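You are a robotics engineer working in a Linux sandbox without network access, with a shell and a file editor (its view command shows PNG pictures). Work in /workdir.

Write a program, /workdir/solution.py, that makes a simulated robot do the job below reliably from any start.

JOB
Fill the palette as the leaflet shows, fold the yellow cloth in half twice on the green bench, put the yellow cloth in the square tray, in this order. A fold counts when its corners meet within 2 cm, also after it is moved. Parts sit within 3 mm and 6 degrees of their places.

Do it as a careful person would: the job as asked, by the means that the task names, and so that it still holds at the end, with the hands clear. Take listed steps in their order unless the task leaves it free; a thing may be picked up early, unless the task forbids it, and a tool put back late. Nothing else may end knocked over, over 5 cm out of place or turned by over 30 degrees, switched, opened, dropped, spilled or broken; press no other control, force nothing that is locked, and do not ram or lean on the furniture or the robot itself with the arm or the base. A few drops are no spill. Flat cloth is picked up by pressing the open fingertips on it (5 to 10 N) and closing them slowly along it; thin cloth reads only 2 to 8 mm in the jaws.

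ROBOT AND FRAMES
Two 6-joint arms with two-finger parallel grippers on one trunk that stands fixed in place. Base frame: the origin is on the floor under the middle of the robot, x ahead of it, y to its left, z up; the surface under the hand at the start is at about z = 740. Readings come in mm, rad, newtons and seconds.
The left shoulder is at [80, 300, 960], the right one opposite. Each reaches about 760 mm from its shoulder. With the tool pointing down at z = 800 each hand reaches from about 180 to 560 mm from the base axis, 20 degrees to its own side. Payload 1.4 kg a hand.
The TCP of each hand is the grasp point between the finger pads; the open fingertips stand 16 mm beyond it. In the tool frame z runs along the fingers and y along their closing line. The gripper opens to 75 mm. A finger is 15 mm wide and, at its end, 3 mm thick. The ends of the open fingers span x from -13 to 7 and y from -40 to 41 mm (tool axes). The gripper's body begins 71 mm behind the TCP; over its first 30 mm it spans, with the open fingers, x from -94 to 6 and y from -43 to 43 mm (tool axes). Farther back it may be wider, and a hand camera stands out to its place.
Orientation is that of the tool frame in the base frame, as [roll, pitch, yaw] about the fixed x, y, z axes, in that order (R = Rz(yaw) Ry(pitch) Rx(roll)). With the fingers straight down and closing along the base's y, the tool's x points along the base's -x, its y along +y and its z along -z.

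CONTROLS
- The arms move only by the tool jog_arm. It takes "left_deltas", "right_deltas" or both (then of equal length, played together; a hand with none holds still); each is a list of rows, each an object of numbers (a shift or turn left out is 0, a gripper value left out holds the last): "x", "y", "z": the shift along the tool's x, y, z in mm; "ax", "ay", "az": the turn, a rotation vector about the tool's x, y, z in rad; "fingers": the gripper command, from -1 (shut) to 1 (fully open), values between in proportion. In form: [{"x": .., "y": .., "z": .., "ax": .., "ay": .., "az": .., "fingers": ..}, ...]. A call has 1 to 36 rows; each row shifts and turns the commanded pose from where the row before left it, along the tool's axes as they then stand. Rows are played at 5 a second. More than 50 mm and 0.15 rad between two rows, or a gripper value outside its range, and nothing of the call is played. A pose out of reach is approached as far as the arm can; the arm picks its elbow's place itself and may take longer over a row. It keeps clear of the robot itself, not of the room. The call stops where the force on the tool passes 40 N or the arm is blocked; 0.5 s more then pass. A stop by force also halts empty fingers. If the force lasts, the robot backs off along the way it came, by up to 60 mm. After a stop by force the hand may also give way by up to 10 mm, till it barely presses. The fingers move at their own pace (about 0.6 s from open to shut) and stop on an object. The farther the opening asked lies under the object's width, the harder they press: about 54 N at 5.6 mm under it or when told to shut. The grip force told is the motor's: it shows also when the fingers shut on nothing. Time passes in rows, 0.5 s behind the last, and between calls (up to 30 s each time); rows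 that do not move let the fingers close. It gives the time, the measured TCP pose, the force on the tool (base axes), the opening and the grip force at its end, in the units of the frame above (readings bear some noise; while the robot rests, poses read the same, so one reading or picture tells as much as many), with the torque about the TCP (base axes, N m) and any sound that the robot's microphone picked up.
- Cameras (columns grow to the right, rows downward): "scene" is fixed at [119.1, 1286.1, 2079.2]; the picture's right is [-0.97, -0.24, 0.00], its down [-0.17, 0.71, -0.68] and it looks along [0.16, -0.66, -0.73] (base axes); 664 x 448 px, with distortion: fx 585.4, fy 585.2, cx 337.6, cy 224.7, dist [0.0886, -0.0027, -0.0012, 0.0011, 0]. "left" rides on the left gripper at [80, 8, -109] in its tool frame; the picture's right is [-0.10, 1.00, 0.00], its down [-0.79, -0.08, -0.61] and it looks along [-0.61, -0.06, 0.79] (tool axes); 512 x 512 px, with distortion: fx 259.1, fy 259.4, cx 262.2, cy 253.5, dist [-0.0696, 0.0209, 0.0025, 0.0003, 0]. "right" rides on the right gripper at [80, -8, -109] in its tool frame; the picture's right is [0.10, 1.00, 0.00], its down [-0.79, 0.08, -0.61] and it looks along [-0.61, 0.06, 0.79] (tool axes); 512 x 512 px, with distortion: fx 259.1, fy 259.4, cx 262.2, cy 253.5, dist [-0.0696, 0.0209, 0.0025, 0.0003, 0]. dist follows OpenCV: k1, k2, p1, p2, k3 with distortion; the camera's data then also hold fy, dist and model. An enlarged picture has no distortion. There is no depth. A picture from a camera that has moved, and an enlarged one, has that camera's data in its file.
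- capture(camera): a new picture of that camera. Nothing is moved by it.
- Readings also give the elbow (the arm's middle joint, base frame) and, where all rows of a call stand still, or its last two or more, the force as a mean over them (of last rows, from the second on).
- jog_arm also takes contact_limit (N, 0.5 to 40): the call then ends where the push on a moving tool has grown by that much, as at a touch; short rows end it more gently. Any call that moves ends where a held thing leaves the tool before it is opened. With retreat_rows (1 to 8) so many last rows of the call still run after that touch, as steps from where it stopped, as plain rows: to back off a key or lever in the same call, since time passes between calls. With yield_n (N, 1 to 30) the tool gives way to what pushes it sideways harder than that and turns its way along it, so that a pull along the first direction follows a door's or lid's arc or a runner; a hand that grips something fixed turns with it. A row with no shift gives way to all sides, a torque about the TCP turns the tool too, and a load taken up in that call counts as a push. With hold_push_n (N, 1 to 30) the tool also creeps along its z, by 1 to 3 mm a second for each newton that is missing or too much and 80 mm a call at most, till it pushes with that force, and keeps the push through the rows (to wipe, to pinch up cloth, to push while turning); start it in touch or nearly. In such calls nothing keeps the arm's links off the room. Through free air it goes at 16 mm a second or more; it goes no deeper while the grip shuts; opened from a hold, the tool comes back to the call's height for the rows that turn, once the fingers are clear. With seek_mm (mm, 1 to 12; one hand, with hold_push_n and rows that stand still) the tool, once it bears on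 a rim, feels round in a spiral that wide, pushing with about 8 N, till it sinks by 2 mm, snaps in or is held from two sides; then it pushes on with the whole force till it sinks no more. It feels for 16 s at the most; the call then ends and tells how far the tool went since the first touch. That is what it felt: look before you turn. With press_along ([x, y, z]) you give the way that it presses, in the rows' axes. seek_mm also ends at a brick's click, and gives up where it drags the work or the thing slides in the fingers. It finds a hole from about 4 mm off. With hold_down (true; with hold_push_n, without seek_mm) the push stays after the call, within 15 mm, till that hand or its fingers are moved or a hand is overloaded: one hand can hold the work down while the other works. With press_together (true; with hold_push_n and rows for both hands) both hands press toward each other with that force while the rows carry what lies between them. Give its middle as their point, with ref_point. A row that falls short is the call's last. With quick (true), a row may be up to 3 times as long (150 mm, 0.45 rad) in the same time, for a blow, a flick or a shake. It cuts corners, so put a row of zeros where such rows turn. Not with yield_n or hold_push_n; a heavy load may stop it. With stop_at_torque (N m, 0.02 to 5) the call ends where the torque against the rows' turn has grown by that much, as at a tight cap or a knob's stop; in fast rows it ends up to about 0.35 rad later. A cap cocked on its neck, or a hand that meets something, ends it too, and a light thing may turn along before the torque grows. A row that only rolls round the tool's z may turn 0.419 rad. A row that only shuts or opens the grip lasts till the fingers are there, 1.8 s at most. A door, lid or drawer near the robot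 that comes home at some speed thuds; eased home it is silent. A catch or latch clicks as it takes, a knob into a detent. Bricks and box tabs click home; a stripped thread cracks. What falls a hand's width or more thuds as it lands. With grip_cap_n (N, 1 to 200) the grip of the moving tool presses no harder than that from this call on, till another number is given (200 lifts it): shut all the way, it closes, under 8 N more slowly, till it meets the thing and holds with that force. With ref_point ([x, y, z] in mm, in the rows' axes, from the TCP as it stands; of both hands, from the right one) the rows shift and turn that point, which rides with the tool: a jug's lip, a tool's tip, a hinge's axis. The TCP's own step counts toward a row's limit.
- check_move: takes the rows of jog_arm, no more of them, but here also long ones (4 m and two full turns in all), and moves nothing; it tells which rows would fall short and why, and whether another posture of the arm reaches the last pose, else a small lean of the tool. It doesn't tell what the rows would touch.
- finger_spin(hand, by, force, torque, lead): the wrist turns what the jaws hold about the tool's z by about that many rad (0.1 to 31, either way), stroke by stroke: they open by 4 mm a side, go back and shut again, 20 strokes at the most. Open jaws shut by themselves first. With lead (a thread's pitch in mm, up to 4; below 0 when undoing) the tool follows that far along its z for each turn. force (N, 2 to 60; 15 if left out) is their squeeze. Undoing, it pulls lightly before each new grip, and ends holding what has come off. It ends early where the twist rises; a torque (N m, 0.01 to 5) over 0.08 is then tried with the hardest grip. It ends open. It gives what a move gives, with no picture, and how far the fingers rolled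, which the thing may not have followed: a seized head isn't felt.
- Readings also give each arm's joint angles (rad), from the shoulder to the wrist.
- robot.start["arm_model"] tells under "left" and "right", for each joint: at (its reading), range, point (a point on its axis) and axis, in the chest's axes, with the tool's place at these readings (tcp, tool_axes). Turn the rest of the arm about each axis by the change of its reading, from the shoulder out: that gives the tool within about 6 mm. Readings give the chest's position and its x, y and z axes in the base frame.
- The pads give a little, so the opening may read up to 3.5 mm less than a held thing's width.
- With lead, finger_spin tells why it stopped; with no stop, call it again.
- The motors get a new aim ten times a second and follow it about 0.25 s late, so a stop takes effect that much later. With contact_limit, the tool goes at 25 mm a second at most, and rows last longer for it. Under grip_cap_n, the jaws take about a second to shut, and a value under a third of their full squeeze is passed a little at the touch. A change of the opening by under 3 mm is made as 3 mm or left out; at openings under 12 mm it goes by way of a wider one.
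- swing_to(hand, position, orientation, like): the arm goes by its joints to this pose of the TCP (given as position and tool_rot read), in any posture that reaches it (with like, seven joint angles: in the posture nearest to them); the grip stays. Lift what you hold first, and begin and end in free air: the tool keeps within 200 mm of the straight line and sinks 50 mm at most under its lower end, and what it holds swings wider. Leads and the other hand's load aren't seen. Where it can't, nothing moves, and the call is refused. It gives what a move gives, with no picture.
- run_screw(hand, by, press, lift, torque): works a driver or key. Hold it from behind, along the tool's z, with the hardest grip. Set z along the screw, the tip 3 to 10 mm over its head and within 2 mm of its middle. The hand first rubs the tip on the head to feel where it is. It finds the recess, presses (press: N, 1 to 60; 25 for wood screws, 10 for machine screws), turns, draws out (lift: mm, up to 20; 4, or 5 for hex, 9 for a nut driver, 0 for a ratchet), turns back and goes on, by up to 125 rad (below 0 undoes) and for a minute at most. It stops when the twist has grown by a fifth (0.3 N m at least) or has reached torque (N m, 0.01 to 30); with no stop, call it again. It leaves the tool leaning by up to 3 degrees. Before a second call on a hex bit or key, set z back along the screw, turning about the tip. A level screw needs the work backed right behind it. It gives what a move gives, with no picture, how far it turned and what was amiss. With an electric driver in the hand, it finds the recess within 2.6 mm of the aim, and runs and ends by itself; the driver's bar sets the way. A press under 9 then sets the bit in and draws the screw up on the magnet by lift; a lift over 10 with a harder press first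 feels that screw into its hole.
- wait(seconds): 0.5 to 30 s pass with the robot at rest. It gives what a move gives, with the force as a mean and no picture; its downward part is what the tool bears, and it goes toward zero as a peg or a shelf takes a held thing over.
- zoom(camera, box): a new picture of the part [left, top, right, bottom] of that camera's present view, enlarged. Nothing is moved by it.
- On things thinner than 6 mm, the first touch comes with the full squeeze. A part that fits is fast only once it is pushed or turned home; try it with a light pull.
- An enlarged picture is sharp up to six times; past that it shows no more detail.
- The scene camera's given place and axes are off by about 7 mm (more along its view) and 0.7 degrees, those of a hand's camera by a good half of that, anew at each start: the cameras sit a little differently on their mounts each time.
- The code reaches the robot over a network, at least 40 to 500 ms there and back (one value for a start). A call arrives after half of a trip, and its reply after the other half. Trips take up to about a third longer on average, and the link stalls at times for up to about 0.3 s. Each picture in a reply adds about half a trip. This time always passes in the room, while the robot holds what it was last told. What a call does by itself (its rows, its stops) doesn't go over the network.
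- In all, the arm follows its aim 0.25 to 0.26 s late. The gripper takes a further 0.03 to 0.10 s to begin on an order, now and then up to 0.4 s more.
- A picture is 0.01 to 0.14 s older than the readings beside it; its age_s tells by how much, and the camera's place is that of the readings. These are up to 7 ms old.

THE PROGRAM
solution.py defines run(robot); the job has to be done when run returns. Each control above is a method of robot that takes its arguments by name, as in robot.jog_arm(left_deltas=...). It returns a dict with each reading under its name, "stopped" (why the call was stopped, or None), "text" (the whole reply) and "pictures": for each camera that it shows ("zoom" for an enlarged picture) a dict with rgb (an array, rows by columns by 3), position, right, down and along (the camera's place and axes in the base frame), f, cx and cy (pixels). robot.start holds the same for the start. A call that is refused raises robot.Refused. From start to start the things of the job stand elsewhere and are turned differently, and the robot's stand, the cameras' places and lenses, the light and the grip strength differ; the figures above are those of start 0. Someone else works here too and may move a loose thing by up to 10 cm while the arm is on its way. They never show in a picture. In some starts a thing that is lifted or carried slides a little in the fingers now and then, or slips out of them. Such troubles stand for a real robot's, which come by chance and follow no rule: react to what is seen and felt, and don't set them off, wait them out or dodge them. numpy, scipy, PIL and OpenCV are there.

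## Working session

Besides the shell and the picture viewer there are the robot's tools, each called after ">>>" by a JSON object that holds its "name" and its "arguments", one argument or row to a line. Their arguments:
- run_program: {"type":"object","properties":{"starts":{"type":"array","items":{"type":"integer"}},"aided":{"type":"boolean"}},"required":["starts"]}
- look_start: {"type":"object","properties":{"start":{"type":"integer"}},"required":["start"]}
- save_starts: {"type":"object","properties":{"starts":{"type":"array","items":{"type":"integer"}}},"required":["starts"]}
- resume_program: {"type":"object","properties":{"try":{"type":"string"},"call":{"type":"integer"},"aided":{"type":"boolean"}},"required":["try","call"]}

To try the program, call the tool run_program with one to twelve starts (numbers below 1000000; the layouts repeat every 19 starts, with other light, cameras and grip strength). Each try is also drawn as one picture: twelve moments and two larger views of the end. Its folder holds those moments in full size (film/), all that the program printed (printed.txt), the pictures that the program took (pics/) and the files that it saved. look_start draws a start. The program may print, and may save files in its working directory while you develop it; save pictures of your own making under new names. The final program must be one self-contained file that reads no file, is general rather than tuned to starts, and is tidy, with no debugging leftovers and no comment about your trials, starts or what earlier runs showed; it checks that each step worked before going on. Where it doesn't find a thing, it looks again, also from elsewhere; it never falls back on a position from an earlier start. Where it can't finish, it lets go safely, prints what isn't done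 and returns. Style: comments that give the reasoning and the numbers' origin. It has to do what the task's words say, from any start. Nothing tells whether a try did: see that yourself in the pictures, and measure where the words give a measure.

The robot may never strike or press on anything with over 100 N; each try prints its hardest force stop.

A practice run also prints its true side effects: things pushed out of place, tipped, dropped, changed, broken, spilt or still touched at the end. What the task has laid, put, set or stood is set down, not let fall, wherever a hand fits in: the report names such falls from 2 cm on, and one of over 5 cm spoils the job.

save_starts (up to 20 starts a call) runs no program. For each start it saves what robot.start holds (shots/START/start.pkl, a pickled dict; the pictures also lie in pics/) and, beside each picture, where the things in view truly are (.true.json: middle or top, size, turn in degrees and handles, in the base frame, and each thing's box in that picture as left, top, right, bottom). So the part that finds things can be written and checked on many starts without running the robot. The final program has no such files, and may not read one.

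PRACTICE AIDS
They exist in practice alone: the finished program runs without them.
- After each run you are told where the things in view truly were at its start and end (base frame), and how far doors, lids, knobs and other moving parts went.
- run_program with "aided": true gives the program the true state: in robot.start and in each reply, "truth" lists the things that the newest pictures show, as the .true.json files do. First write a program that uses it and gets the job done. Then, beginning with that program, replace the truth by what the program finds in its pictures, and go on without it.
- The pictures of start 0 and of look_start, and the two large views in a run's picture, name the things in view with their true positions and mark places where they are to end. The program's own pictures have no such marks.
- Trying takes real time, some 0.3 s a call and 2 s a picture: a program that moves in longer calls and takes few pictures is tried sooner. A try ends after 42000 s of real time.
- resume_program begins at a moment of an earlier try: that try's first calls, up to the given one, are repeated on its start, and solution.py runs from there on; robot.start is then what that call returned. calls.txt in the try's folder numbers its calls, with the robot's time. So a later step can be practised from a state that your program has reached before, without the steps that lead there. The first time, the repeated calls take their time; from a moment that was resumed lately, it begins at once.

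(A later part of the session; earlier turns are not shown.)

```bash
cd /workdir; cat src/70_fold.py
```

```text
# ------------------------------------------------------------------ spreading and folding the cloth

PRESS = 7.0   # N, within the 5 to 10 that flat cloth needs
BEYOND = 6.0  # the outer finger stands on the bench this far beyond the cloth, and ploughs its rim into the jaws
ASIDE = 25.0  # an edge is held this far from its corner
FLAP = 30.0   # so much cloth goes into the jaws, and lies ahead of them once it has unrolled
LAYER = 1.0   # the cloth's thickness under a finger
ONE_LAYER = 2.85  # a loop of one layer reads 1.6 to 2.8 mm in the jaws
PARTINGS = np.array([level(angle) for angle in np.pi / 2 + 0.15 * np.arange(-8, 9)])
# More lean toward the other hand, and lean away from the robot.
EASINGS = sorted(((lean, out) for lean in np.arange(-5, 8) / 10 for out in np.arange(10) / 10), key=lambda easing: abs(easing[0]) + easing[1])


def extents(arm, T):
    """How far a hand, its wrist and its shoulder reach toward the other arm's side, for each of the PARTINGS."""
    wrist = apply(arm.read_of(T), -WRIST_TO_TCP)
    along = arm.side * np.vstack([apply(T, hand_points(42)), wrist, arm.base]) @ PARTINGS.T
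    along[-2:] -= 75  # with a gap of 35 mm, the wrists stay 10 mm farther apart than the robot demands
    return -along.min(0)


class Hold:
    """Where the fingertips are to stand at an end of the cloth, and along which heading the jaws close there."""

    def __init__(self, end, turn):
        """At a flat corner they plough the edge that leaves its diagonal at `turn`; anything else they take from both sides."""
        self.end = end
        self.lean = self.floor = None  # the hand's lean, and the fingertips' height as read on the bench
        if end.flat:
            self.opening, self.aside, self.across = 36.0, ASIDE, heading(end.inward) - turn
            self.tips = end.point + level(heading(end.inward) + turn) * self.aside + level(self.across) * (self.opening / 2 - BEYOND)
        else:
            self.opening, self.aside, self.across = 44.0, 13.0, heading(end.inward) + np.pi / 2
            self.tips = end.point + end.inward * self.aside

    def moved_by(self, view):
        """How far from its place a picture from close by shows the end; None if it isn't there."""
        end = self.end
        last = outermost(view, end.point + UP * end.height, -end.inward, 32)
        if last is not None and not end.flat:
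            places = yellow_near(view, last, 36) - last
            aside = places[places @ end.inward < 17] @ level(self.across)
            last = last + level(self.across) * (aside.min() + aside.max()) / 2
            self.opening = np.clip(np.ptp(aside) + 14, 34, 56)
        return None if last is None else at_height(last - end.point, 0)


class Folder:
    """Spreads the cloth between palette and tray, folds it twice and lays it in the tray."""

    def __init__(self, rig, palette):
        self.rig, self.palette = rig, palette
        self.bench = self.tray = self.tray_home = self.cloth = None
        self.place = None  # the middle of the spread cloth
        self.hem = None    # the x of the folded cloth's near edge
        self.line = None   # the y midway between the hands that hold it
        self.holds = {}
        self.used = []     # places where the jaws have just let go of the cloth

    # ---- making room

    def make_room(self):
        """Chooses where the cloth is to lie, and slides the tray to the right of that place."""
        for _ in range(3):
            bench = self.bench = survey(self.rig, self.palette)
            self.tray = find_tray(bench.views)
            self.tray_home = self.tray if self.tray_home is None else self.tray_home
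            points = bench.grid.points(BENCH)
            self.hem = max(bench.near + 35, 285)  # nearer than that, a hand's camera meets the robot
            x, y = points[..., 0], points[..., 1]
            off_tray = np.abs(apply(inverse(self.tray), points)[..., :2]).max(2) > TRAY_HALF + 25
            board = ndimage.binary_opening(bench.wood & off_tray & (bench.to_cloth > 12), iterations=4)
            left_end = y[(bench.palette | board) & (x > 240) & (x < self.hem + SIDE) & (y > 0)].min(initial=400)
            # The tray's middle stays 50 mm from the bench's end, which pictures show up to 15 mm too far out.
            last, apart = bench.right_end + 65, TRAY_HALF + 75 + SIDE / 2
            middle = min(left_end - SIDE / 2 - 10, np.clip(last + apart, 30, 50))
            # Where the leaflet stands close, the open cloth has to lie nearer than the folded one.
            far = bench.far[abs(y[:, 0] - middle) < SIDE / 2].min()
            self.place = np.array([np.clip(far - SIDE - 10, max(bench.near + 35, 245), self.hem) + SIDE / 2, middle, BENCH])
            goal = pose([self.hem + 86, max(last, min(middle - apart, self.tray[1, 3])), TRAY_FLOOR])
            note('room', self.place, 'tray', self.tray[:3, 3], round(heading(self.tray[:3, 0]), 2), 'goal', goal[:3, 3], 'true', TRUTH['square tray']['centre'], 'end', round(bench.right_end))
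            if norm(goal[:3, 3] - self.tray[:3, 3]) < 20 and abs(heading(self.tray[:3, 0])) < 0.12:
                return
            slide_tray(self.rig, bench, self.tray, goal)
        raise Disturbed("the tray doesn't make way")

    # ---- taking hold

    def ways_to(self, arm, hold):
        """The poses, each with its cost, in which the fingers come down on a hold beside the palette and the tray."""
        ways = []
        for turn in (0, 0.2, -0.2) if hold.end.flat else (0, 0.3, -0.3, 0.6, -0.6, 0.9, -0.9):
            for cost, T in stances(self.bench, arm, hold.tips, hold.across + turn):
                fingers = apply(T, finger_points(hold.opening))
                on_palette = within(*apply(inverse(self.palette), fingers).T[:2], np.add(PALETTE_HALF, 3))
                on_wall = abs(np.abs(apply(inverse(self.tray), fingers)[:, :2]).max(1) - TRAY_HALF + 3) < 8
                if not (on_palette | on_wall).any():
                    ways.append((cost + 0.9 * abs(turn), T))
        return ways

    def grips_for(self, holds):
        """The cheapest stances ({arm: pose}) for two holds ({arm: Hold}) that leave a gap between the hands, or None."""
        costs, poses = [], []
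        for arm, hold in holds.items():
            # Each hand has to face the other's hold, or the edge between them twists.
            line = unit(holds[self.rig.other(arm)].tips - hold.tips)
            ways = [(cost, T) for cost, T in self.ways_to(arm, hold) if level(yaw_of(T)) @ line > -0.2]
            costs.append([cost for cost, _ in ways])
            poses.append([T for _, T in ways])
        if not all(poses):
            return None
        reach = [np.array([extents(arm, T) for T in each]) for arm, each in zip(holds, poses)]
        cost = np.add.outer(*costs)
        cost[(reach[0][:, None] + reach[1][None]).min(2) > -35] = np.inf
        best = np.unravel_index(cost.argmin(), cost.shape)
        return {arm: each[index] for arm, each, index in zip(holds, poses, best)} if cost[best] < np.inf else None

    def pairs(self):
        """Pairs of ends, the likeliest neighbouring corners first: (holds, 1 if the cloth lies on the robot's side of them, else -1)."""
        cloth, pairs = self.cloth, []
        ends = cloth.ends()
        for left, right in ((a, b) for a in ends for b in ends if a.point[1] > b.point[1] + 60):
            line = right.point - left.point
            beyond = np.mean((cloth.points - left.point) @ np.cross(UP, line) > 0)
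            # Neighbours are at most a side apart, and have most of the cloth on one side of their line.
            cost = 3.5 * max(0, min(beyond, 1 - beyond) - 0.2) + 4 * (norm(line) > SIDE + 25) - norm(line) / 180
            cost += 1.2 * max(0, abs(heading(line) + np.pi / 2) - 0.4)
            # A pleat or twist that was held only falls out when the cloth hangs from its other ends.
            cost += sum(0.9 * any(norm(end.point - point) < 70 for point in self.used) - end.merit for end in (left, right))
            way = 1 if beyond < 0.5 else -1
            pairs.append((cost, {self.rig.left: Hold(left, way * np.pi / 4), self.rig.right: Hold(right, -way * np.pi / 4)}, way))
        return [pair[1:] for pair in sorted(pairs, key=lambda pair: pair[0])]

    def catch(self, arm, T, hold):
        """Pinches an end of the cloth, after a close look at it, till the jaws hold it."""
        rig = self.rig
        for attempt in range(3):
            rig.move(arm, above(arm, BENCH + 40, T), opening=hold.opening)
            moved = hold.moved_by(rig.look(arm, hold.end.point, 140))
            note('  sight', arm.name, hold.end.flat, hold.end.point, moved, 'true', min(own() - hold.end.point, key=norm), 'log', len(LOG) - 1)
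            if moved is None:
                self.used.append(hold.end.point)
                raise Disturbed("the cloth isn't where it was")
            T, hold.end.point = eased(arm, shifted(T, moved)), hold.end.point + moved
            pinch(rig, arm, T, hold.opening, PRESS)
            slid, w0 = tips_of(arm.pose) - tips_of(T), arm.width
            hold.floor = tips_of(arm.pose)[2]
            rig.play({arm: [above(arm, BENCH + 22, arm.pose)]}, step=10)
            note('  pinch', arm.name, 'slid', slid, 'w', w0, arm.width, 'lean', round(np.arccos(-T[2, 2]), 2), 'yaw', round(yaw_of(T) / DEG), 'held', min(apply(inverse(arm.pose), own()), key=norm))
            if arm.width > 1.2:
                hold.lean = np.arcsin(T[:3, 2] @ level(yaw_of(T)))
                self.holds[arm] = hold
                return
            rig.fingers([arm], 30, 2)
            rig.move(arm, above(arm, BENCH + 40, arm.pose), step=15)
            T, hold.opening = shifted(T, (level(hold.across) if hold.end.flat else hold.end.inward) * 3), hold.opening + 6
        raise Disturbed("the jaws don't catch the cloth")

    def take(self, grips, holds):
        """Brings the hands in from their own sides, and takes both holds, the doubtful one first."""
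        wide = {arm: arm.within_reach(shifted(T, [0, arm.side * 50, 110])) for arm, T in grips.items()}
        self.rig.move_both({arm: [above(arm), wide[arm], above(arm, BENCH + 70, T)] for arm, T in grips.items()}, opening=40)
        self.holds = {}
        for arm in sorted(grips, key=lambda arm: holds[arm].end.flat):
            self.catch(arm, grips[arm], holds[arm])

    def let_go(self, arms, opening=30):
        self.rig.fingers(arms, opening, 2)
        self.rig.move_both({arm: [above(arm, tips_of(arm.pose)[2] + 45, arm.pose)] for arm in arms}, step=20)

    def put_down(self):
        """After a mishap: lowers what the hands still hold onto the middle of the bench, and lets go of it."""
        rig = self.rig
        holding = [arm for arm in rig.arms if arm.opening == 0 and arm.width > 0.3 and tips_of(arm.pose)[2] > BENCH + 60]
        if holding:
            half = np.clip(self.span() / 2, 90, 120) if len(holding) == 2 else 0
            if len(holding) == 1:
                idle = rig.other(holding[0])
                rig.move(idle, above(idle), parked(idle), opening=40)
            rig.play({arm: [leaning(arm, self.place + [x, arm.side * half, up], -arm.side * (np.pi / 2 if half else 0), 0.03)
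                            for x, up in ((-100, 240), (60, 25))] for arm in holding}, step=30)
        self.let_go(rig.arms)

    def span(self):
        return norm(tips_of(self.rig.left.pose) - tips_of(self.rig.right.pose))

    def holding(self, arm, tips, along=0.0):
        """A hand's pose with the cloth between it and the other one; the held edge is square to the heading `along`."""
        for more, out in EASINGS:
            T = on_tips(tips, rot_y(-out) @ hand_down(along - arm.side * np.pi / 2, max(self.holds[arm].lean, 0.1) + more))
            if self.bench.allows(arm, T, BENCH + 38, 0.05, 0) and extents(arm, T)[len(PARTINGS) // 2] + arm.side * self.line < -17:
                return T
        raise Disturbed("the cloth's place is out of reach")

    def carry(self, half, *stations, step=25, **options):
        """Both hands go through stations (x, height over the bench), `half` to each side of the line."""
        self.rig.move_both({arm: [self.holding(arm, np.array([x, self.line + arm.side * half, BENCH + up])) for x, up in stations]
                            for arm in self.rig.arms}, step=step, loaded=True, **options)
        if min(arm.width for arm in self.rig.arms) < 0.3:
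            raise Disturbed("the cloth slipped out of a hand")

    def hang(self, x):
        """Lifts the cloth clear of the bench and draws its held edge out; gives half the distance between the hands."""
        rig, holds = self.rig, self.holds.values()
        self.line = self.place[1] - sum(arm.side * hold.aside for arm, hold in self.holds.items()) / 2
        # Between two flat corners the edge's length is known, and it needn't be pulled taut.
        slack = SIDE - norm(np.subtract(*[hold.end.point for hold in holds]))
        most = (self.span() + max(0, slack)) / 2 + 2 if all(hold.end.flat for hold in holds) else SIDE / 2
        half = most if slack < 20 and most < SIDE / 2 else max(80, self.span() / 2 - 8)
        middle = np.mean([tips_of(arm.pose) for arm in rig.arms], axis=0)
        rig.move_both({arm: [above(arm, BENCH + 70, arm.pose)] for arm in rig.arms}, step=25)
        self.carry(half, (np.clip(middle[0], 330, 430), 190), (x, SIDE + 5), step=35)
        # The joints give about 1.5 mm a newton, so hands that stay 5 mm behind pull with some 3 N.
        while half - self.span() / 2 < 5.5 and half < most:
            half = min(half + 13, most)
            self.carry(half, (x, SIDE + 5))
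        report('  hang'); note('  half', round(self.span() / 2), round(most))
        return min(half, self.span() / 2 + 1)

    # ---- spreading

    def swing(self, half, hem, way, *stations):
        """Swings the hanging cloth down away from the robot (way 1) or toward it, so that it trails out flat behind x = hem."""
        self.carry(half, (hem - way * 30, 310), step=35)
        self.rig.wait(0.5)
        # A hem that touches down steeply or slowly may roll under.
        self.carry(half, *[(hem + way * along, up) for along, up in ((60, 275), *stations)], step=45, quick=True)

    def lay_out(self, half, way):
        """Lays all of the hanging cloth down, and lets go; a far hem is kept within easy reach."""
        hem = self.place[0] - SIDE / 2 if way > 0 else min(self.place[0] + SIDE / 2, 565)
        self.swing(half, hem, way, (190, 150), (250, 65))
        self.carry(half, (hem + way * 280, 30), step=30)
        report('  laid')
        self.used = [tips_of(arm.pose) for arm in self.rig.arms]
        self.let_go(self.rig.arms)

    # ---- the first fold

    def near_edge(self):
        """The holds for the first fold, if the cloth lies open with two neighbouring corners toward the robot; else None."""
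        frame = self.cloth.frame()
        left, right = (self.cloth.corner_near(point, 45) for point in (frame[3], frame[0]))
        if self.cloth.area < 0.72 * SIDE ** 2 or not (left and right):
            return None
        line = right.point - left.point
        if max(left.doubt, right.doubt) > 3 or not -20 < norm(line) - SIDE < 20:
            return None
        return {arm: Hold(End(corner.point, level(heading(line) + turn), 1, True, corner.height), -arm.side * np.pi / 4)
                for arm, corner, turn in zip(self.rig.arms, (left, right), (np.pi / 4, 3 * np.pi / 4))}

    def sight_hem(self, guesses, reach):
        """Where the hem's corners would lie if they were flat, from their two edges; None if one isn't there."""
        corners, inward = {}, unit(np.subtract(*guesses.values()))
        onward = np.cross(inward, UP)
        for arm, guess in guesses.items():
            view, outward = self.rig.look(arm, guess + onward * 30, 240), inward * arm.side
            tip = outermost(view, guess, unit(outward - onward), reach)
            if tip is None:
                return None
            edges = [outermost(view, tip + along * 40, out, 35, 6) for along, out in ((-outward, -onward), (onward, outward))]
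            note('   sight', arm.name, 'tip', tip, 'edges', edges, 'true', min(own(), key=lambda p: norm(p - tip) + p[2]), 'log', len(LOG) - 1)
            hem, side = (tip if edge is None else edge for edge in edges)
            corners[arm] = at_height(hem + outward * ((side - hem) @ outward), BENCH)
        return corners

    def over_hem(self, corners, half, *stations, step=20):
        """Both hands take their corners through stations (distance behind the hem's corners, height over the bench)."""
        left, right = self.rig.arms
        along = heading(corners[left] - corners[right]) - np.pi / 2
        middle = (corners[left] + corners[right]) / 2
        paths = {arm: [self.holding(arm, at_height(middle, hold.floor) + rot_z(along) @ [behind, arm.side * half, up], along)
                       for behind, up in stations] for arm, hold in self.holds.items()}
        self.rig.move_both(paths, step=step)
        return {arm: path[-1] for arm, path in paths.items()}

    def lay_hem(self, half):
        """Lays the lower half of the hanging cloth away from the robot, and comes back over it; gives the hem's corners or None."""
        arms, hem = self.rig.arms, self.hem
        self.swing(half, hem, 1, (160, 155))
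        self.carry(half, (hem + 215, 100), (hem + 185, 112), (hem + 148, 110), step=24)
        report('  back')
        corners = self.sight_hem({arm: np.array([hem + 5, self.place[1] + arm.side * SIDE / 2, BENCH]) for arm in arms}, 60)
        if corners is None:
            note('  no hem'); return None
        line = corners[arms[0]] - corners[arms[1]]
        if abs(norm(line) - SIDE) > 18 or abs(line[0]) > 55:
            note('  bad hem', line); return None
        # Cloth doesn't slide on cloth, so the fold has to roll to its place while the upper half is still in the air.
        self.over_hem(corners, half, (95, 98), (57, 74))
        report('  near')
        return self.sight_hem(corners, 36) or corners

    def fold_once(self, half):
        """Lays the lower half of the hanging cloth on the bench and the upper half onto it; tells whether it could."""
        rig = self.rig
        for _ in range(2):
            corners = self.lay_hem(half)
            if corners:
                break
            self.carry(half, (self.hem + 140, 200), (self.hem + 20, SIDE + 20), step=35)
            rig.wait(1.0)
        else:
            return False
        rig.settle(self.over_hem(corners, half, (FLAP + 6, 44), (DEV_FLAP, DEV_H), step=14), 2, 2)
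        tips = [at_height(tips_of(arm.pose), hold.floor) for arm, hold in self.holds.items()]
        report('  over'); note('   tips', [tips_of(arm.pose) for arm in rig.arms], 'corners', list(corners.values()), 'floor', [round(self.holds[a].floor) for a in rig.arms]); [rig.look(arm, corners[arm] + [20, 0, 0], 170) for arm in rig.arms]
        self.let_go(rig.arms)
        report('DROPPED'); [rig.look(arm, corners[arm] + [20, 0, 0], 170) for arm in rig.arms]
        # The rim sticks where it lands, and leaves a ridge; pressed at four places, that gives way toward the rim.
        across, middle = unit(corners[rig.left] - corners[rig.right]), np.mean(tips, axis=0)
        pats = {arm: leaning(arm, at_height(middle, hold.floor) + across * arm.side * DEV_PAT - np.cross(across, UP) * DEV_NEARER, heading(across) - np.pi / 2) for arm, hold in self.holds.items()}
        rig.move_both({arm: [shifted(T, UP * up) for up in (55, 28)] for arm, T in pats.items()}, opening=70)
        rig.play({arm: [shifted(T, -UP * 3)] for arm, T in pats.items()}, step=10, loaded=True)
        report('  patting'); note('   tips', [tips_of(arm.pose) for arm in rig.arms], [arm.force for arm in rig.arms])
        rig.play({arm: [shifted(T, UP * 55)] for arm, T in pats.items()}, step=20)
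        return True

    # ---- the second fold, and the tray

    def sideways(self, arm, tips, way, pitch=0.0, lean=0.0):
        """A hand's pose with the jaws closing along `way`, and pitched toward it; more, or leant outward, where the reach needs it."""
        for more, out in EASINGS:
            T = pitched(on_tips(tips, hand_down(heading(way) - np.pi / 2, lean + out)), way, pitch + arm.side * more)
            if more >= 0 and self.bench.allows(arm, T, BENCH + 30, 0.05, 24):
                return T
        raise Disturbed("a point is out of reach")

    def ploughing(self, arm, rim, way, opening, lean, slant):
        """The level stance from which a hand ploughs a rim, leant outward as far as the whole stroke needs."""
        for out, turn in sorted(((out, turn) for out in np.arange(15) / 20 for turn in np.arange(7) * -0.15), key=lambda each: each[0] + 1.5 * abs(each[1] - slant)):
            closing = level(heading(way) + turn)
            T = on_tips(rim + closing * (opening / 2 - BEYOND + 6 * turn), hand_down(heading(closing) - np.pi / 2, lean + out))
            # Under the push, the hand may give some millimetres toward the robot.
            stroke = [pitched(shifted(T, closing * go + [give, 0, up]), -closing, tilt)
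                      for give in (-5, 1) for go, up, tilt in ((-3, -5, 0.05), (-3, 12, 0.05), (opening / 4, 0, 0.17))]
            if all(self.bench.allows(arm, each, BENCH + 25, 0.04, opening) for each in stroke):
                return T
        raise Disturbed("the cloth's rim is out of reach")

    def plough(self, arm, corner, along, way, opening, layers, least, lean=0.0, slant=0.0):
        """Takes all layers at the cloth's right edge, `along` it from a corner; `way` points into the cloth.

        Gives the place in the cloth that the inner finger took hold of, from that corner.
        """
        rig = self.rig
        for _ in range(3):
            T = self.ploughing(arm, corner + along, way, opening, lean, slant)
            rig.move(arm, above(arm, BENCH + 45, T), opening=opening)
            view = rig.look(arm, corner + along, 200); c0 = corner
            if norm(along) > 0:
                corner = outermost(view, corner, -unit(way + unit(along)), 45)
            rim = None if corner is None else outermost(view, corner + along, -way, 40, 8)
            if rim is None:
                raise Disturbed("the cloth isn't where it was")
            corner = at_height(corner, BENCH)
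            rim = corner + along + way * ((rim - corner - along) @ way)
            note('  rim', arm.name, 'corner', corner, corner - c0, 'rim', rim, 'log', len(LOG) - 1); before = own()
            T = self.ploughing(arm, rim, way, opening, lean, slant)
            DEV_PINCH2(rig, arm, T, opening, PRESS + 2, level(yaw_of(T) + np.pi / 2), LAYER * layers)
            note('  PLOUGH', opening, 'slid', tips_of(arm.pose) - tips_of(T), 'w', arm.width, 'lean', round(np.arccos(-T[2, 2]), 2), round(yaw_of(T), 2), (own() - before).astype(int).tolist(), 'held', apply(inverse(arm.pose), own()).astype(int).tolist())
            rig.play({arm: [above(arm, tips_of(arm.pose)[2] + 16, pitched(arm.pose, way, -0.1 * (arm is rig.right)))]}, step=10)
            if arm.width > least and DEV_BOTH(arm):
                return tips_of(T) + level(yaw_of(T) + np.pi / 2) * opening / 2 - corner
            rig.play({arm: [shifted(arm.pose, -UP * 12)]}, step=10)
            self.let_go([arm])
            opening += 4
        raise Disturbed("the jaws don't catch the cloth")

    def fold_again(self):
        """Turns the right half of the doubled cloth over onto the left half, like a page."""
        rig, frame = self.rig, self.cloth.frame()
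        left, right = rig.arms
        way = unit(frame[2] + frame[3] - frame[0] - frame[1])
        far = np.cross(way, UP)
        lower = self.cloth.corner_near(frame[3], 30)
        lower = frame[3] + UP * 6 if lower is None else lower.point + UP * np.clip(lower.height, 0, 20)
        waiting = self.sideways(right, frame[1] - way * 130 + UP * 110, way, 0, -0.3)
        rig.move_both({left: [above(left), self.sideways(left, frame[0] + way * 60 + far * 30 + UP * 110, way)],
                       right: [above(right), waiting]}, opening=40)
        starts = {}
        for arm in (left, right)[::DEV_ORDER]:
            if arm is left:
                bite = self.plough(left, frame[0], far * DEV_ALONG, way, DEV_BITE, 2, 1.5, 0, DEV_SLANT)
            else:
                self.plough(right, frame[1], -far * 22, way, 38, 2, 1.5, -0.3)
            starts[arm] = at_height(tips_of(arm.pose), BENCH)
            # Pitched, the first hand makes room for the second one.
            pitch = 0.92 if arm is left else -0.3
            lifted = self.sideways(arm, starts[arm] + (way * 16 + UP * 30 if arm is left else UP * 26), way, pitch, 0 if arm is left else -0.3)
            rig.move(arm, lifted, step=15)
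            report('  lifted')
        # The ploughs draw the strip along by as much as the hand came to meet it.
        lower = lower + way * ((starts[left] - lower) @ way + SIDE - bite @ way + 3)
        note('   pred', lower)

        def over(short, up):
            """The hands' poses `short` of where the cloth in their jaws would end on the lower corners."""
            poses = {}
            for arm, start in starts.items():
                flap = np.clip(SIDE - (lower - start) @ way, 20, 50)
                end = at_height(lower, BENCH) - way * flap + far * ((bite + start - starts[left]) @ far)
                share = 1 - short / (SIDE - 2 * FLAP)
                turns = (0.95, 0.0) if arm is left else (-0.4, 0.35 * share - 0.25)
                poses[arm] = self.sideways(arm, start + share * (end - start) + UP * up, way, *turns)
            return poses

        def go(*stations, step=22):
            rig.move_both({arm: [over(*station)[arm] for station in stations] for arm in rig.arms}, step=step)
            if min(left.width, right.width) < 1:
                raise Disturbed("the cloth slipped out of a hand")

        # The fold rolls only one way, so the page stays some 12 mm slack till the lower corners have been seen.
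        go((215, 62)); report('  up'); rig.look(left, starts[left] - bite, 220)
        go((170, 95), (120, 105), (75, 100), (48, 80), (36, 60))
        seen = outermost(rig.look(left, lower, 220), lower, unit(way - far), 50)
        report('  close'); note('   lower', lower, 'seen', seen, 'log', len(LOG) - 1)
        lower = lower if seen is None else seen
        note('   bite', bite, 'flap', [round(SIDE - (lower - start) @ way) for start in (starts[left], starts[right])])
        last = (DEV_SHORT, DEV_H2)
        go((DEV_SHORT + 10, 44), last, step=12)
        rig.settle(over(*last), 2.5, 1)
        report('  over'); note('   tips', [tips_of(arm.pose) for arm in rig.arms]); rig.look(left, lower, 200)
        # The left hand draws back along its fingers, which unrolls the loop that it held.
        rig.fingers([right], 24, 2)
        rig.move(right, shifted(right.pose, UP * 8 - right.pose[:3, 2] * 40), step=12)
        rig.fingers([left], DEV_W2, 2); report('  open')
        rig.move(left, shifted(left.pose, way * 45 + UP * 10), step=10)
        report('  free')
        rig.move_both({arm: [above(arm, BENCH + 100, shifted(arm.pose, way * arm.side * 30))] for arm in starts})
        return lower

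    def put_in_tray(self):
        """Takes the folded cloth by its last fold, where no corner is, and draws it over the tray's wall."""
        rig, arm, frame = self.rig, self.rig.right, self.cloth.frame()
        way, across = unit(frame[2] + frame[3] - frame[0] - frame[1]), self.tray[:3, 1]
        rig.move_both({rig.left: [above(rig.left), parked(rig.left)], arm: [above(arm), self.sideways(arm, (frame[0] + frame[1]) / 2 + UP * 110, way)]})
        self.plough(arm, (frame[0] + frame[1]) / 2, np.zeros(3), way, 46, 4, 5.6)
        start = at_height(tips_of(arm.pose), BENCH)
        rig.move(arm, self.sideways(arm, start - way * 10 + UP * 35, way), step=15)
        report('  lifted'); scene_at(rig, start, 380)
        stations = [(TRAY_HALF + 40, 50), (TRAY_HALF - 20, 55), (-35, 45), (-58, 15)]
        rig.move(arm, *[self.sideways(arm, self.tray[:3, 3] + across * along + UP * up, across) for along, up in stations[:2]], step=22)
        report('  wall')
        rig.move(arm, *[self.sideways(arm, self.tray[:3, 3] + across * along + UP * up, across) for along, up in stations[2:]], step=16)
        report('  laid'); note('   tips', tips_of(arm.pose), 'tray', self.tray[:3, 3], TRUTH['square tray']['centre'], 'w', arm.width)
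        self.let_go([arm], 26)
```

```bash
cd /workdir; cat exp/common.py exp/e22.py exp/e23.py exp/res.py exp/dev.py exp/cl.py exp/t6.py
```

```text
def dev_clear(F):
    "carries pans that lie in the cloth's place onto the palette"
    rig=F.rig; a=rig.left; k=0
    for n,t in list(TRUTH.items()):
        if 'paint' not in n or t['centre'][1]>F.place[1]+SIDE/2+32 or F.bench.grid.sample(F.bench.to_cloth,np.array([t['centre']]))[0]<1 or t['centre'][1]>F.palette[1,3]-112 and t['centre'][1]>F.place[1]+SIDE/2+20: continue
        p=np.array(t['centre'],float); T=stance(F.bench,a,at_height(p,max(744,t['foot_top_z'][1]-12)),t['yaw']*DEG)
        if T is None: continue
        rig.move(a,above(a,BENCH+70),above(a,BENCH+70,T),shifted(T,UP*25),opening=42); rig.play({a:[T]},step=15); rig.fingers([a],0)
        rig.play({a:[above(a,BENCH+70),leaning(a,apply(F.palette,[-60+45*(k%3),25-50*(k//3),0])*[1,1,0]+UP*(BENCH+70),0),leaning(a,apply(F.palette,[-60+45*(k%3),25-50*(k//3),0])*[1,1,0]+UP*(BENCH+24),0)]}); rig.fingers([a],45); k+=1
    rig.move(a,above(a)); note('cleared',k)
def stack(): 
    C=own(); return at_height(C.mean(0),BENCH)
def views(F,arm,p):
    rig=F.rig
    for yaw,lean in ((0.3,0.0),(-1.3,0.35)):
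        T=camera_on(arm,hand_down(yaw,lean),p,190,(0,-0.35)); T=above(arm,BENCH+60,T)
        if F.bench.allows(arm,T,BENCH+40,0.04): rig.move(arm,T,opening=JAW); rig.look(arm,p,150)
IDX=[]
_report=report
def report(tag):
    C=own()
    if tag=='  back':
        o=np.argsort(C[:,2]); h,t=sorted(o[:2],key=lambda i:-C[i,1]),sorted(o[2:],key=lambda i:-C[i,1]); IDX[:]=[h[0],t[0],t[1],h[1]]
    if not IDX or TAG[0].startswith('round'): return _report(tag)
    C=C[IDX]; t=TRUTH['yellow cloth']; D=sorted(norm(C[i]-C[j]) for i in range(4) for j in range(i)); I=lambda v:np.round(v).astype(int).tolist()
    if D[-1]>200: note(tag,'L1',I(C[0]),'2-1',I(C[1]-C[0]),'| L4',I(C[3]),'3-4',I(C[2]-C[3]),'d',I([norm(C[1]-C[0]),norm(C[2]-C[3])]),'top',t['top_z'],'log',len(LOG))
    else: note(tag,'L1',I(C[0]),'2',I(C[1]-C[0]),'3',I(C[2]-C[0]),'4',I(C[3]-C[0]),'max',I(D[-1]),'top',t['top_z'],'log',len(LOG))
    return D
def spread_and_fold(F,mid):
    rig=F.rig
    for rnd in range(3):
        TAG[0]='round%d'%rnd
        try:
            see(F,mid); near=F.near_edge(); note('NEAR',near is not None)
            for k,(holds,way) in enumerate([(near,-1)]*bool(near)+F.pairs()[:8]):
                grips=F.grips_for(holds)
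                if grips: break
            note('PAIR',k,way,[(bool(h.end.flat),round(float(h.end.merit),1),int(norm(own()-h.end.point).argmin()),round(norm(own()-h.end.point).min())) for h in holds.values()])
            F.take(grips,holds); mid=F.place
            clean=way<0 and all(h.end.flat and a.width<ONE_LAYER for a,h in holds.items())
            half=F.hang(F.hem if clean else F.place[0]-100*way)
            if clean and half>120:
                TAG[0]='fold1'
                if F.fold_once(half): return rnd
                return
            F.lay_out(half,way)
        except Disturbed as e:
            note('TROUBLE',e,[(f.name,f.lineno) for f in traceback.extract_tb(e.__traceback__)][1:]); F.put_down(); mid=F.cloth.middle
ORDER=[0,2,6,9,19,26,25,28,38,44,47,7]; N=ORDER.index(START) if START in ORDER else int(os.environ.get('N',0))
DEV_H=[10,15][N%2]; DEV_FLAP=30; DEV_PAT=100; DEV_NEARER=[0,-5,4][N%3]
DEV_ORDER=1; DEV_ALONG=[32,46][N//2%2]; DEV_BITE=40; DEV_H2=26; DEV_SHORT=3; DEV_W2=30
DEV_SLANT=[0,-0.45,0,-0.75][N%4]; DEV_STEP=[2,3.2][N//4%2]
def DEV_BOTH(arm):
    if arm.name=='right': return True
    C=own()[IDX]; ok=C[3,2]>BENCH+7 and C[2,2]>BENCH+7; report('  raised %s w %.1f'%(ok,arm.width)); RIG[0].look(arm,tips_of(arm.pose),160); TRIES[0]+=1
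    return ok or TRIES[0]>=3 or 'Fake' in str(type(RIG[0].robot.r))
RIG=[None]; TRIES=[0]
def DEV_PINCH2(rig,arm,T,opening,force,way,step):
    RIG[0]=rig
    if arm.name=='right': return pinch(rig,arm,T,opening,force,way,step)
    step=DEV_STEP; T=pitched(T,-way,tilt_for(step,opening)); T0_=T
    rig.move(arm,shifted(T,UP*16),step=20,opening=opening); rig.settle({arm:shifted(T,UP*16)},1.5,3); rig.play({arm:[shifted(T,UP*2)]},step=6)
    down,axis=np.array([-UP,np.cross(way,UP)])@T[:3,:3]
    def press(widths,turns): return rig.send({arm:[row(np.zeros(3),axis*t,w) for w,t in zip(widths,turns)]},hold_push_n=force,press_along=down.tolist(),ref_point=TIPS.tolist())
    tilt=lambda:np.arcsin(arm.pose[2,1]*np.sign(arm.pose[:3,1]@way))
    def rep(tag):
        report('    %s slid %s tilt %.1f w %.1f F %s'%(tag,tips_of(arm.pose)-tips_of(T0_),tilt()/DEG,arm.width,arm.force)); rig.moved=False; rig.look(arm,tips_of(arm.pose),130)
    press([opening]*8,[0]*8); rep('pressed'); w=opening
    for to in (25,13,0):
        widths=[w,*np.linspace(w,to,int((w-to)/4)+1),to]
        press(widths,np.diff([tilt()]+[tilt_for(step,v) for v in widths])); w=to; rep('shut')
    arm.opening,arm.aim=0,arm.read
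def press_at(F,p,opening,close,way,force=6):
    rig=F.rig; a=rig.left; T=eased(a,on_tips(at_height(p,BENCH+4),hand_down(heading(way)-np.pi/2)))
    rig.move(a,above(a,BENCH+60),above(a,BENCH+60,T),above(a,BENCH+30,T),opening=opening); rig.settle({a:above(a,BENCH+30,T)},1.5,2)
    rig.play({a:[shifted(T,UP*3)]},step=8); down=(-UP@T[:3,:3]).tolist()
    rig.send({a:[row([0,0,0],[0,0,0],opening)]*6},hold_push_n=force,press_along=down); report('  pressed'); rig.moved=False; rig.look(a,p,130)
    if close:
        W=np.linspace(opening,opening-close,int(close/4)+1)
        rig.send({a:[row([0,0,0],[0,0,0],w) for w in [*W,W[-1]]]},hold_push_n=force,press_along=down); a.opening=W[-1]; report('  closed %.0f slid %s'%(close,tips_of(a.pose)-tips_of(T))); rig.moved=False; rig.look(a,p,130)
    a.aim=a.read; rig.move(a,above(a,BENCH+45,a.pose),step=15)
def main(rig,pal):
    LIMIT[:]=[rig.robot.time+520,3,time.time()-T0+3300]; F=Folder(rig,pal); L,R=rig.arms
    TAG[0]='room'; F.make_room(); mid=F.bench.grid.points(BENCH)[F.bench.cloth].mean(0); dev_clear(F)
    rnd=spread_and_fold(F,mid)
    if rnd is None: print('not flat'); return
    TAG[0]='check1'
    for a in rig.arms: rig.look(a,at_height(tips_of(a.pose),BENCH),200)
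    c=see(F,at_height([F.hem+80,F.place[1]],BENCH)); D=report('FOLD1'); print('rounds',rnd,'H',DEV_H,DEV_NEARER,'fold1',np.round(D[:2]),'call',rig.robot.calls,round(time.time()-T0))
    if D[1]>60: return
    f=c.frame(); way=unit(f[2]+f[3]-f[0]-f[1]); far=np.cross(way,UP)
    TAG[0]='fold2'; low=F.fold_again(); TAG[0]='stack'; rig.move(R,above(R),parked(R)); views(F,L,low)
    D=report('FOLD2'); print('fold2',DEV_ALONG,DEV_SLANT,DEV_STEP,TRIES,np.round(D),'call',rig.robot.calls,round(time.time()-T0))
    if D[-1]>70: return
    TAG[0]='fix'; C=own()[IDX]
    if C[:,2].max()>BENCH+13:
        press_at(F,C[3]-way*22+far*22,14,0,way); print('pat',np.round(report('PAT'))); C=own()[IDX]
    short=(C[:3]@way).max()-C[3]@way
    if short>8:
        press_at(F,C[3]+way*(min(short/2,6)-22)+far*28,42,min(1.5*short,30),way); print('terrace',round(short),np.round(report('TERRACE')))
    views(F,L,low)
    TAG[0]='square'; c=see(F,low+[75,-75,0]); note('  square',c.lies_as(SIDE/2,SIDE/2))
    TAG[0]='tray'; F.put_in_tray()
    rig.move(R,above(R)); hover(rig,F.bench,R,F.tray[:3,3],330); rig.look(R,F.tray[:3,3],300); print('tray',np.round(report('TRAY')),'call',rig.robot.calls)
def shots(F,p,size=260,arms=None):
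    rig=F.rig
    for a in arms or [rig.left]: rig.look(a,p,size*0.6)
    scene_at(rig,p,size)
def fold_again(self):
    rig, frame = self.rig, self.cloth.frame()
    left, right = rig.arms
    way = unit(frame[2] + frame[3] - frame[0] - frame[1])
    far = np.cross(way, UP)
    rig.move_both({left: [above(left), self.sideways(left, frame[0] + way * 110 + far * 30 + UP * 110, way, 0.3)],
                   right: [above(right), self.sideways(right, frame[1] - far*22 + UP * 110, way, 0, -0.3)]}, opening=40)
    self.plough(right, frame[1], -far * 22, way, DEV_BITE, 2, 1.5, -0.3)
    start = at_height(tips_of(right.pose), BENCH); report('  pinched')
    lifted = lambda h, s, n: self.sideways(right, start + way*s - far*n + UP*h, way, DEV_RP, DEV_RL)
    rig.move(right, above(right, BENCH+25, right.pose), lifted(40, 10, 0), step=15)
    rig.move(left, self.sideways(left, frame[0] + far*25 + way*10 + UP*60, way, 0, DEV_LL))
    for st in DEV_LIFTS:
        rig.move(right, lifted(*st), step=15); report('  lift %s'%(st,)); shots(self, frame[0]+far*45+UP*15)
    C=own()[IDX]; corner=(C[2]+C[3])/2; ramp=unit(tips_of(right.pose)-corner); site=corner+ramp*DEV_ALONG
    turn=np.clip(heading(ramp),-0.1,0.35); across=level(turn+np.pi/2)
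    T=self.sideways(left, at_height(site, max(BENCH+DEV_FLOOR, site[2]-DEV_DEEP))+across*2, across, 0, DEV_LL)
    note('   site',site,'ramp',ramp,'tips',tips_of(T))
    rig.move(left, shifted(T, -T[:3,2]*35), opening=DEV_OPEN); rig.settle({left: shifted(T, -T[:3,2]*35)},2,2)
    rig.move(left, T, step=10); report('  astride'); rig.look(left, site, 120)
    rig.fingers([left], 0, 5); report('  gripped w %.1f'%left.width); note('   held',apply(inverse(left.pose),own()[IDX][2:]).round().tolist()); rig.look(left, site, 120)
    starts={left: at_height(tips_of(left.pose),BENCH), right: start}
    lower=at_height((C[0]+C[1])/2,BENCH); apart=norm(site-tips_of(right.pose))
    flap={left: max(site[2]-tips_of(left.pose)[2],8), right: DEV_BITE-BEYOND}
    ends={left: lower+far*DEV_ALONG-way*flap[left], right: lower+far*(DEV_ALONG+apart-3)-way*flap[right]}
    starts[left]=at_height(frame[0]+far*((ends[left]-frame[3])@far)+way*flap[left],BENCH); starts[right]=starts[left]+ends[right]-ends[left]
    def over(short,up,k):
        poses={}
        for arm in rig.arms:
            share=1-short/(SIDE-2*flap[left]); turns=np.array(DEV_TURNS[arm.name]); turns=turns[0]+k*(turns[1]-turns[0])
            poses[arm]=self.sideways(arm, starts[arm]+share*(ends[arm]-starts[arm])+UP*up, way, *turns)
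        return poses
    def go(*stations,step=22): rig.move_both({arm:[over(*s)[arm] for s in stations] for arm in rig.arms},step=step)
    go((238,62,0.3),step=15); report('  up'); note('   held',apply(inverse(left.pose),own()[IDX][2:]).round().tolist()); shots(self,tips_of(left.pose))
    C=own()[IDX]
    if min(C[2:,2])<BENCH+30 and not FAKE: return None
    go((190,100,0.6),(135,115,0.8),(85,108,1),(50,85,1),(30,58,1)); report('  close'); shots(self,lower)
    C=own()[IDX]; by=at_height((C[0]+C[1])/2,BENCH)-lower+way*DEV_MORE; lower=lower+by
    for arm in rig.arms: ends[arm]=ends[arm]+by
    go((10,34,1),(0,DEV_H2,1),step=12); rig.settle(over(0,DEV_H2,1),2.5,1)
    report('  over'); note('   tips', [tips_of(arm.pose) for arm in rig.arms],'flap',flap[left]); shots(self,lower)
    rig.fingers([right], 24, 2)
    rig.move(right, shifted(right.pose, UP * 8 - right.pose[:3, 2] * 40), step=12)
    rig.fingers([left], DEV_W2, 2); report('  open'); rig.look(left,lower,150)
    rig.move(left, shifted(left.pose, way * 35 + UP * 15), step=10)
    report('  free')
    rig.move_both({arm: [above(arm, BENCH + 100, shifted(arm.pose, way * arm.side * 30))] for arm in starts})
    return lower
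Folder.fold_again=fold_again
DEV_PINCH2=pinch; DEV_BOTH=lambda arm:True
DEV_BITE=32; DEV_RP=-0.8; DEV_RL=-0.3; DEV_LL=0.4; DEV_LIFTS=[(55,20,5),(75,30,10),(92,35,12)]
DEV_ALONG=30; DEV_FLOOR=7; DEV_DEEP=16; DEV_OPEN=34; DEV_H2=16; DEV_W2=16; DEV_MORE=2
DEV_TURNS=dict(left=[(0,0.4),(0.8,0.1)],right=[(-0.8,-0.3),(-0.45,0.05)])
def main(rig,pal):
    global FAKE; FAKE='Fake' in str(type(rig.robot.r))
    LIMIT[:]=[520,3,time.time()-T0+1500]; F=restore(rig,pal,'036',38); L,R=rig.arms; t0=time.time()
    TAG[0]='fold2'; rig.wait(); low=F.fold_again()
    if low is None: print('not both'); return
    TAG[0]='stack'; rig.move(R,above(R),parked(R)); views(F,L,low); print('fold2',np.round(report('FOLD2')),round(time.time()-t0))
def restore(rig,pal,run,upto):
    "a Folder as it stood in an earlier run, from its logged pictures; upto = index behind the last see_cloth"
    import re
    L=pickle.load(open(f'/workdir/runs/{run}_start{START}/log.pkl','rb'))
    def mk(l):
        a=getattr(rig,l['cam']); r,w=a.read,a.width; a.read=l['read']; a.width=l['width']; v=View(l['pic'],a); a.read,a.width=r,w; return v
    room=[l for l in L if l['tag']=='room']; room=[l for l in room if l['pic']['dist'].any()]
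    TRUTH.update(L[upto-1]['truth']); F=Folder(rig,pal); global survey; sv=survey
    B=Bench([mk(l) for l in room[-6:]],pal); survey=lambda *a:B; F.make_room(); survey=sv
    F.tray_home=find_tray([mk(l) for l in room[:6]])
    F.cloth=Cloth([mk(l) for l in L[upto-4:upto]])
    txt=open(f'/workdir/runs/{run}_start{START}/notes.txt').read(); m=re.findall(r'FOLD1 L1 (\[.*?\]) 2-1 (\[.*?\]) \| L4 (\[.*?\]) 3-4 (\[.*?\])',txt)[0]
    a,b,c,d=[np.array(eval(x),float) for x in m]; C=own(); IDX[:]=[int(norm(C-p).argmin()) for p in (a,a+b,c+d,c)]
    return F


# ---- dev helpers
import pickle,time,os,traceback
np.set_printoptions(precision=1,suppress=True,linewidth=200)
LOG=[]; TAG=['']; TRUTH={}; LIMIT=[900,3,3000]; TROUBLES=[0]; T0=time.time()
class Spy:
    def __init__(s,robot): s.r=robot; s.start=robot.start; s.Refused=robot.Refused; s.time=robot.start.get('time',0); s.note(robot.start); s.last=robot.start
    def note(s,r):
        for t in r.get('truth') or []:
            if 'centre' in t: TRUTH[t['name']]=t
        s.time=r.get('time',s.time); s.last=r
        if 'time' in r: s.reading=r
    def __getattr__(s,n):
        f=getattr(s.r,n)
        def g(**k):
            s.calls=s.__dict__.get('calls',0)+1
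            if s.time-s.start.get('time',0)>LIMIT[0] or time.time()-T0>LIMIT[2]: raise KeyboardInterrupt('watchdog time')
            if TROUBLES[0]>LIMIT[1]: raise KeyboardInterrupt('watchdog troubles')
            r=f(**k); s.note(r)
            if 'time' in r and 'yellow cloth' in TRUTH: print(s.calls,TAG[0],r['time'],r['left_position'],r['right_position'],r['left_gripper_width'],r['right_gripper_width'],r['left_ft_force'][2],r['right_ft_force'][2],TRUTH['yellow cloth']['own_corners'],file=open('trace.txt','a'))
            odd=[x for x in r if len(x)>22 and 'joint' not in x and 'times' not in x]
            if odd or r.get('stopped'): note('  call',s.calls,n,r.get('stopped'),[(x,r[x]) for x in odd])
            return r
        return g
_look=Rig.look
def look(self,arm,*a):
    v=_look(self,arm,*a)
    LOG.append(dict(cam=arm.name,tag=TAG[0],pic=dict(rgb=v.rgb,f=v.focal[0],fy=v.focal[1],cx=v.centre[0],cy=v.centre[1],dist=v.dist),read=v.read,width=v.width,errors=arm.errors.copy(),given=arm.given_mount,wb=arm.white_balance,
        truth={k:dict(t) for k,t in TRUTH.items()},time=self.robot.time,call=self.robot.__dict__.get('calls',0),poses={a.name:a.pose for a in self.arms},widths={a.name:a.width for a in self.arms}))
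    v.index=len(LOG)-1
    return v
Rig.look=look
def save(**k): pickle.dump(LOG,open('log.pkl','wb')); pickle.dump(k,open('state.pkl','wb'))
def true_pose(name):
    t=TRUTH[name]; return pose(t['centre'],rot_z(t['yaw']*DEG))
START=int(os.path.basename(os.getcwd()).split('start')[-1].split('_')[0]) if 'start' in os.path.basename(os.getcwd()) else -1
def setup(robot,fresh=False):
    "rig with the calibration cached for this start"
    robot=Spy(robot); f=f'/workdir/cal/{START}.pkl'
    if os.path.exists(f) and not fresh:
        c=pickle.load(open(f,'rb'))
        if 'left' not in robot.start.get('pictures',{}) or 'right' not in robot.start['pictures']:
            robot.start=dict(robot.wait(seconds=.5)); robot.start['pictures']={n:dict(p,rgb=np.zeros((512,512,3),'u1')) for n,p in c['pics'].items()}
        rig=Rig(robot)
        for a in rig.arms: a.given_mount=c[a.name]['given']; a.set_errors(c[a.name]['errors']); a.white_balance=c[a.name]['wb']
        return rig,c['pal']
    rig=Rig(robot); TAG[0]='cal'; pal=calibrate(rig)
    pics={n:{k:v for k,v in robot.start['pictures'][n].items() if k!='rgb'} for n in ('left','right')}
    c={a.name:dict(given=a.given_mount,errors=a.errors,wb=a.white_balance) for a in rig.arms}|dict(pal=pal,pics=pics)
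    pickle.dump(c,open('cal.pkl','wb'))
    try: pickle.dump(c,open(f,'wb'))
    except Exception as e: print('cannot cache',e)
    return rig,pal
def scene(rig,box=None,tag=None):
    p=(rig.robot.capture(camera='scene')['pictures']['scene'] if box is None else rig.robot.zoom(camera='scene',box=box)['pictures']['zoom'])
    LOG.append(dict(cam='scene',tag=tag or TAG[0],pic=p,truth={k:dict(t) for k,t in TRUTH.items()},time=rig.robot.time,call=rig.robot.calls))
def scene_at(rig,p,size=500,tag=None):
    c=rig.robot.start['pictures'].get('scene') or pickle.load(open(f'/workdir/shots/{START}/start.pkl','rb'))['pictures']['scene']
    q=apply(inverse(camera_pose(c)),p); u=q[:2]/q[2]*c['f']+[c['cx'],c['cy']]; h=size/2/q[2]*c['f']
    u=np.clip(u,h,[664-h,448-h]); scene(rig,[int(u[0]-h),int(u[1]-h),int(u[0]+h),int(u[1]+h)],tag)
def own(): return np.array(TRUTH['yellow cloth']['own_corners'])
def run(robot):
    t0=time.time(); rig=None
    try:
        rig,pal=setup(robot); main(rig,pal)
    except (Exception,KeyboardInterrupt) as e:
        tb=traceback.extract_tb(e.__traceback__); print('EXC',repr(e)[:150],[(f.name,f.lineno) for f in tb][1:])
    finally:
        save(**STATE); print('real',round(time.time()-t0),rig and rig.robot.time)
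STATE={}
def note(*a):
    TROUBLES[0]+=str(a[0]).startswith('TROUBLE'); print(*a,file=open('notes.txt','a'))
def pan_errs(pans):
    o=[]
    for p in pans:
        tn=min([k for k in TRUTH if 'paint' in k],key=lambda k:norm(p.middle-TRUTH[k]['centre'])); u=TRUTH[tn]
        o.append(f"{p.hue}/{tn.split()[0]} {p.middle-u['centre']} {np.arccos(p.pose[2,2])/DEG:.0f}/{u['tilt']} {p.shade:.2f}")
    return o
def report(tag):
    C=own(); t=TRUTH['yellow cloth']; D=sorted(norm(C[i]-C[j]) for i in range(4) for j in range(i))
    note(tag,C.astype(int).tolist(),'d',np.round(D).astype(int),t['lies_open'],t['top_z'])
    return D
def DEV_PANS(points):
    return np.any([norm(points[...,:2]-t['centre'][:2])<18 for k,t in TRUTH.items() if 'paint' in k],axis=0)
def see(F,mid):
    F.cloth=c=see_cloth(F.rig,mid); f=c.frame(); report('SEEN')
    note('  area %.2f'%(c.area/SIDE**2),c.whole,norm(f-np.roll(f,1,0)),'call',F.rig.robot.calls,'log',len(LOG),'t',F.rig.robot.time)
    for k in c.corners: note('    ',k.point[:2],'h %.0f doubt %.1f true %.0f'%(k.height,k.doubt,norm(own()[:,:2]-k.point[:2]).min()))
    return c
import json
RNG=np.random.default_rng(START+1000*int(os.path.basename(os.getcwd())[:3]) if START>=0 else 0)
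def DEV_PINCH(layers,corner):
    o,w=[[(-6,42),(8,32),(8,44)],[(-10,46),(8,40)],None,[(-12,62),(8,50)]][layers-1][RNG.integers(3 if layers==1 else 2)]
    return o,w,float(RNG.choice([5,9]))
def DEV_TRIAL(arm,corner,point,inward,**k):
    C=own(); s=np.sign(arm.pose[:3,1]@inward) or 1; H=apply(inverse(arm.pose),C)*[1,s,1]; H=H[np.argsort(norm(H))][:k['layers']]
    k=dict(k,tag=TAG[0],arm=arm.name[0],x=point[0],y=point[1],doubt=corner.doubt,w1=arm.width,log=len(LOG)-1)
    k={a:(round(float(b),1) if not isinstance(b,str) else b) for a,b in k.items()}; k['held']=H.round().astype(int).tolist()
    print(json.dumps(k),file=open('trials.txt','a')); note('  pinch',k['arm'],k['outer'],k['open'],k['force'],'w',k['w0'],k['w1'],k['held'])
class TrueCorner:
    def __init__(s,p,mid): s.point=at_height(p,BENCH); s.inward=unit(at_height(mid-p,0)); s.height=0; s.doubt=0
def true_flat():
    C=own(); S=norm(C-np.roll(C,1,0)); m=C.mean(0)
    if S.min()<275 or TRUTH['yellow cloth']['lies_open']<0.92 or C[:,2].max()>756: return None
    C=sorted(C,key=lambda c:heading(c-m))
    return [TrueCorner(c,m) for c in C] if abs(heading(C[1]-C[0]))<0.3 else None
"kinematic dry run of a resumed experiment with hand-to-hand clearance: t6.py START"
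import sys,os,re; sys.path.insert(0,'/workdir/exp'); from fake import *
src=open('/workdir/exp/t5.py').read(); exec(src[src.index('from scipy.spatial import cKD'):src.index('for arg in')])
n=int(sys.argv[1]); os.makedirs(f'/tmp/f/099_start{n}',exist_ok=True); os.chdir(f'/tmp/f/099_start{n}'); os.system('rm -f *')
G={}; exec(compile(open('/workdir/solution.py').read(),'solution.py','exec'),G); globals().update({k:v for k,v in G.items() if k not in('G','n')})
fk=Fake(n,G); rig,pal=setup(fk); fk.rig=rig
BODY=np.vstack([surf(box((-94,10),(-43,43),(-68,-101))),surf(box((-95,10),(-52,52),(-101,-170))),surf(box((10,100),(-30,30),(-92,-135))),surf(box((-95,5),(-45,45),(-170,-280)))]); FP=np.vstack([surf(f) for f in FINGER])
worst={}
def watch():
    P=[apply(a.true_of(fk.T[a.name]),np.vstack([BODY]+[(FP+[0,fk.w[a.name]/2,0])*[1,s,1] for s in (-1,1)])) for a in rig.arms]
    w=norm(apply(fk.T['left'],-WRIST_TO_TCP)-apply(fk.T['right'],-WRIST_TO_TCP))
    d=cKDTree(P[0]).query(P[1],distance_upper_bound=99)[0].min() if w<400 else 99
    if d<int(os.environ.get('SHOW',0)):
        dd,ii=cKDTree(P[0]).query(P[1]); j=dd.argmin(); print('     ',rig.robot.calls,round(d),[(tips_of(a.true_of(fk.T[a.name])).round(),apply(inverse(a.true_of(fk.T[a.name])),p).round()) for a,p in zip(rig.arms,(P[0][ii[j]],P[1][j]))])
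    for k,v in (('gap',d),('wrist',w),('x',min(p[p[:,2]<850,0].min(initial=999) for p in P))):
        if v<worst.get(k,1e9): worst[k]=round(min(v,999))
fk.watch=watch; fk.shut=4
G['outermost']=lambda v,p,*a:p; G['scene_at']=lambda *a:None
rp=G['report']
def report2(tag):
    print('%-22s'%tag,worst,[tips_of(a.pose).round().tolist() for a in rig.arms],[round(a.slack(a.pose),2) for a in rig.arms]); worst.clear()
    if 'lift (' in tag:
        C=own(); C[IDX[2:]]+=[7,3,1]; TRUTH['yellow cloth']['own_corners']=C.tolist()
    return rp(tag)
G['report']=report2
try: main(rig,pal)
except Exception as e: print(repr(e),[(x.name,x.lineno) for x in traceback.extract_tb(e.__traceback__)])
```

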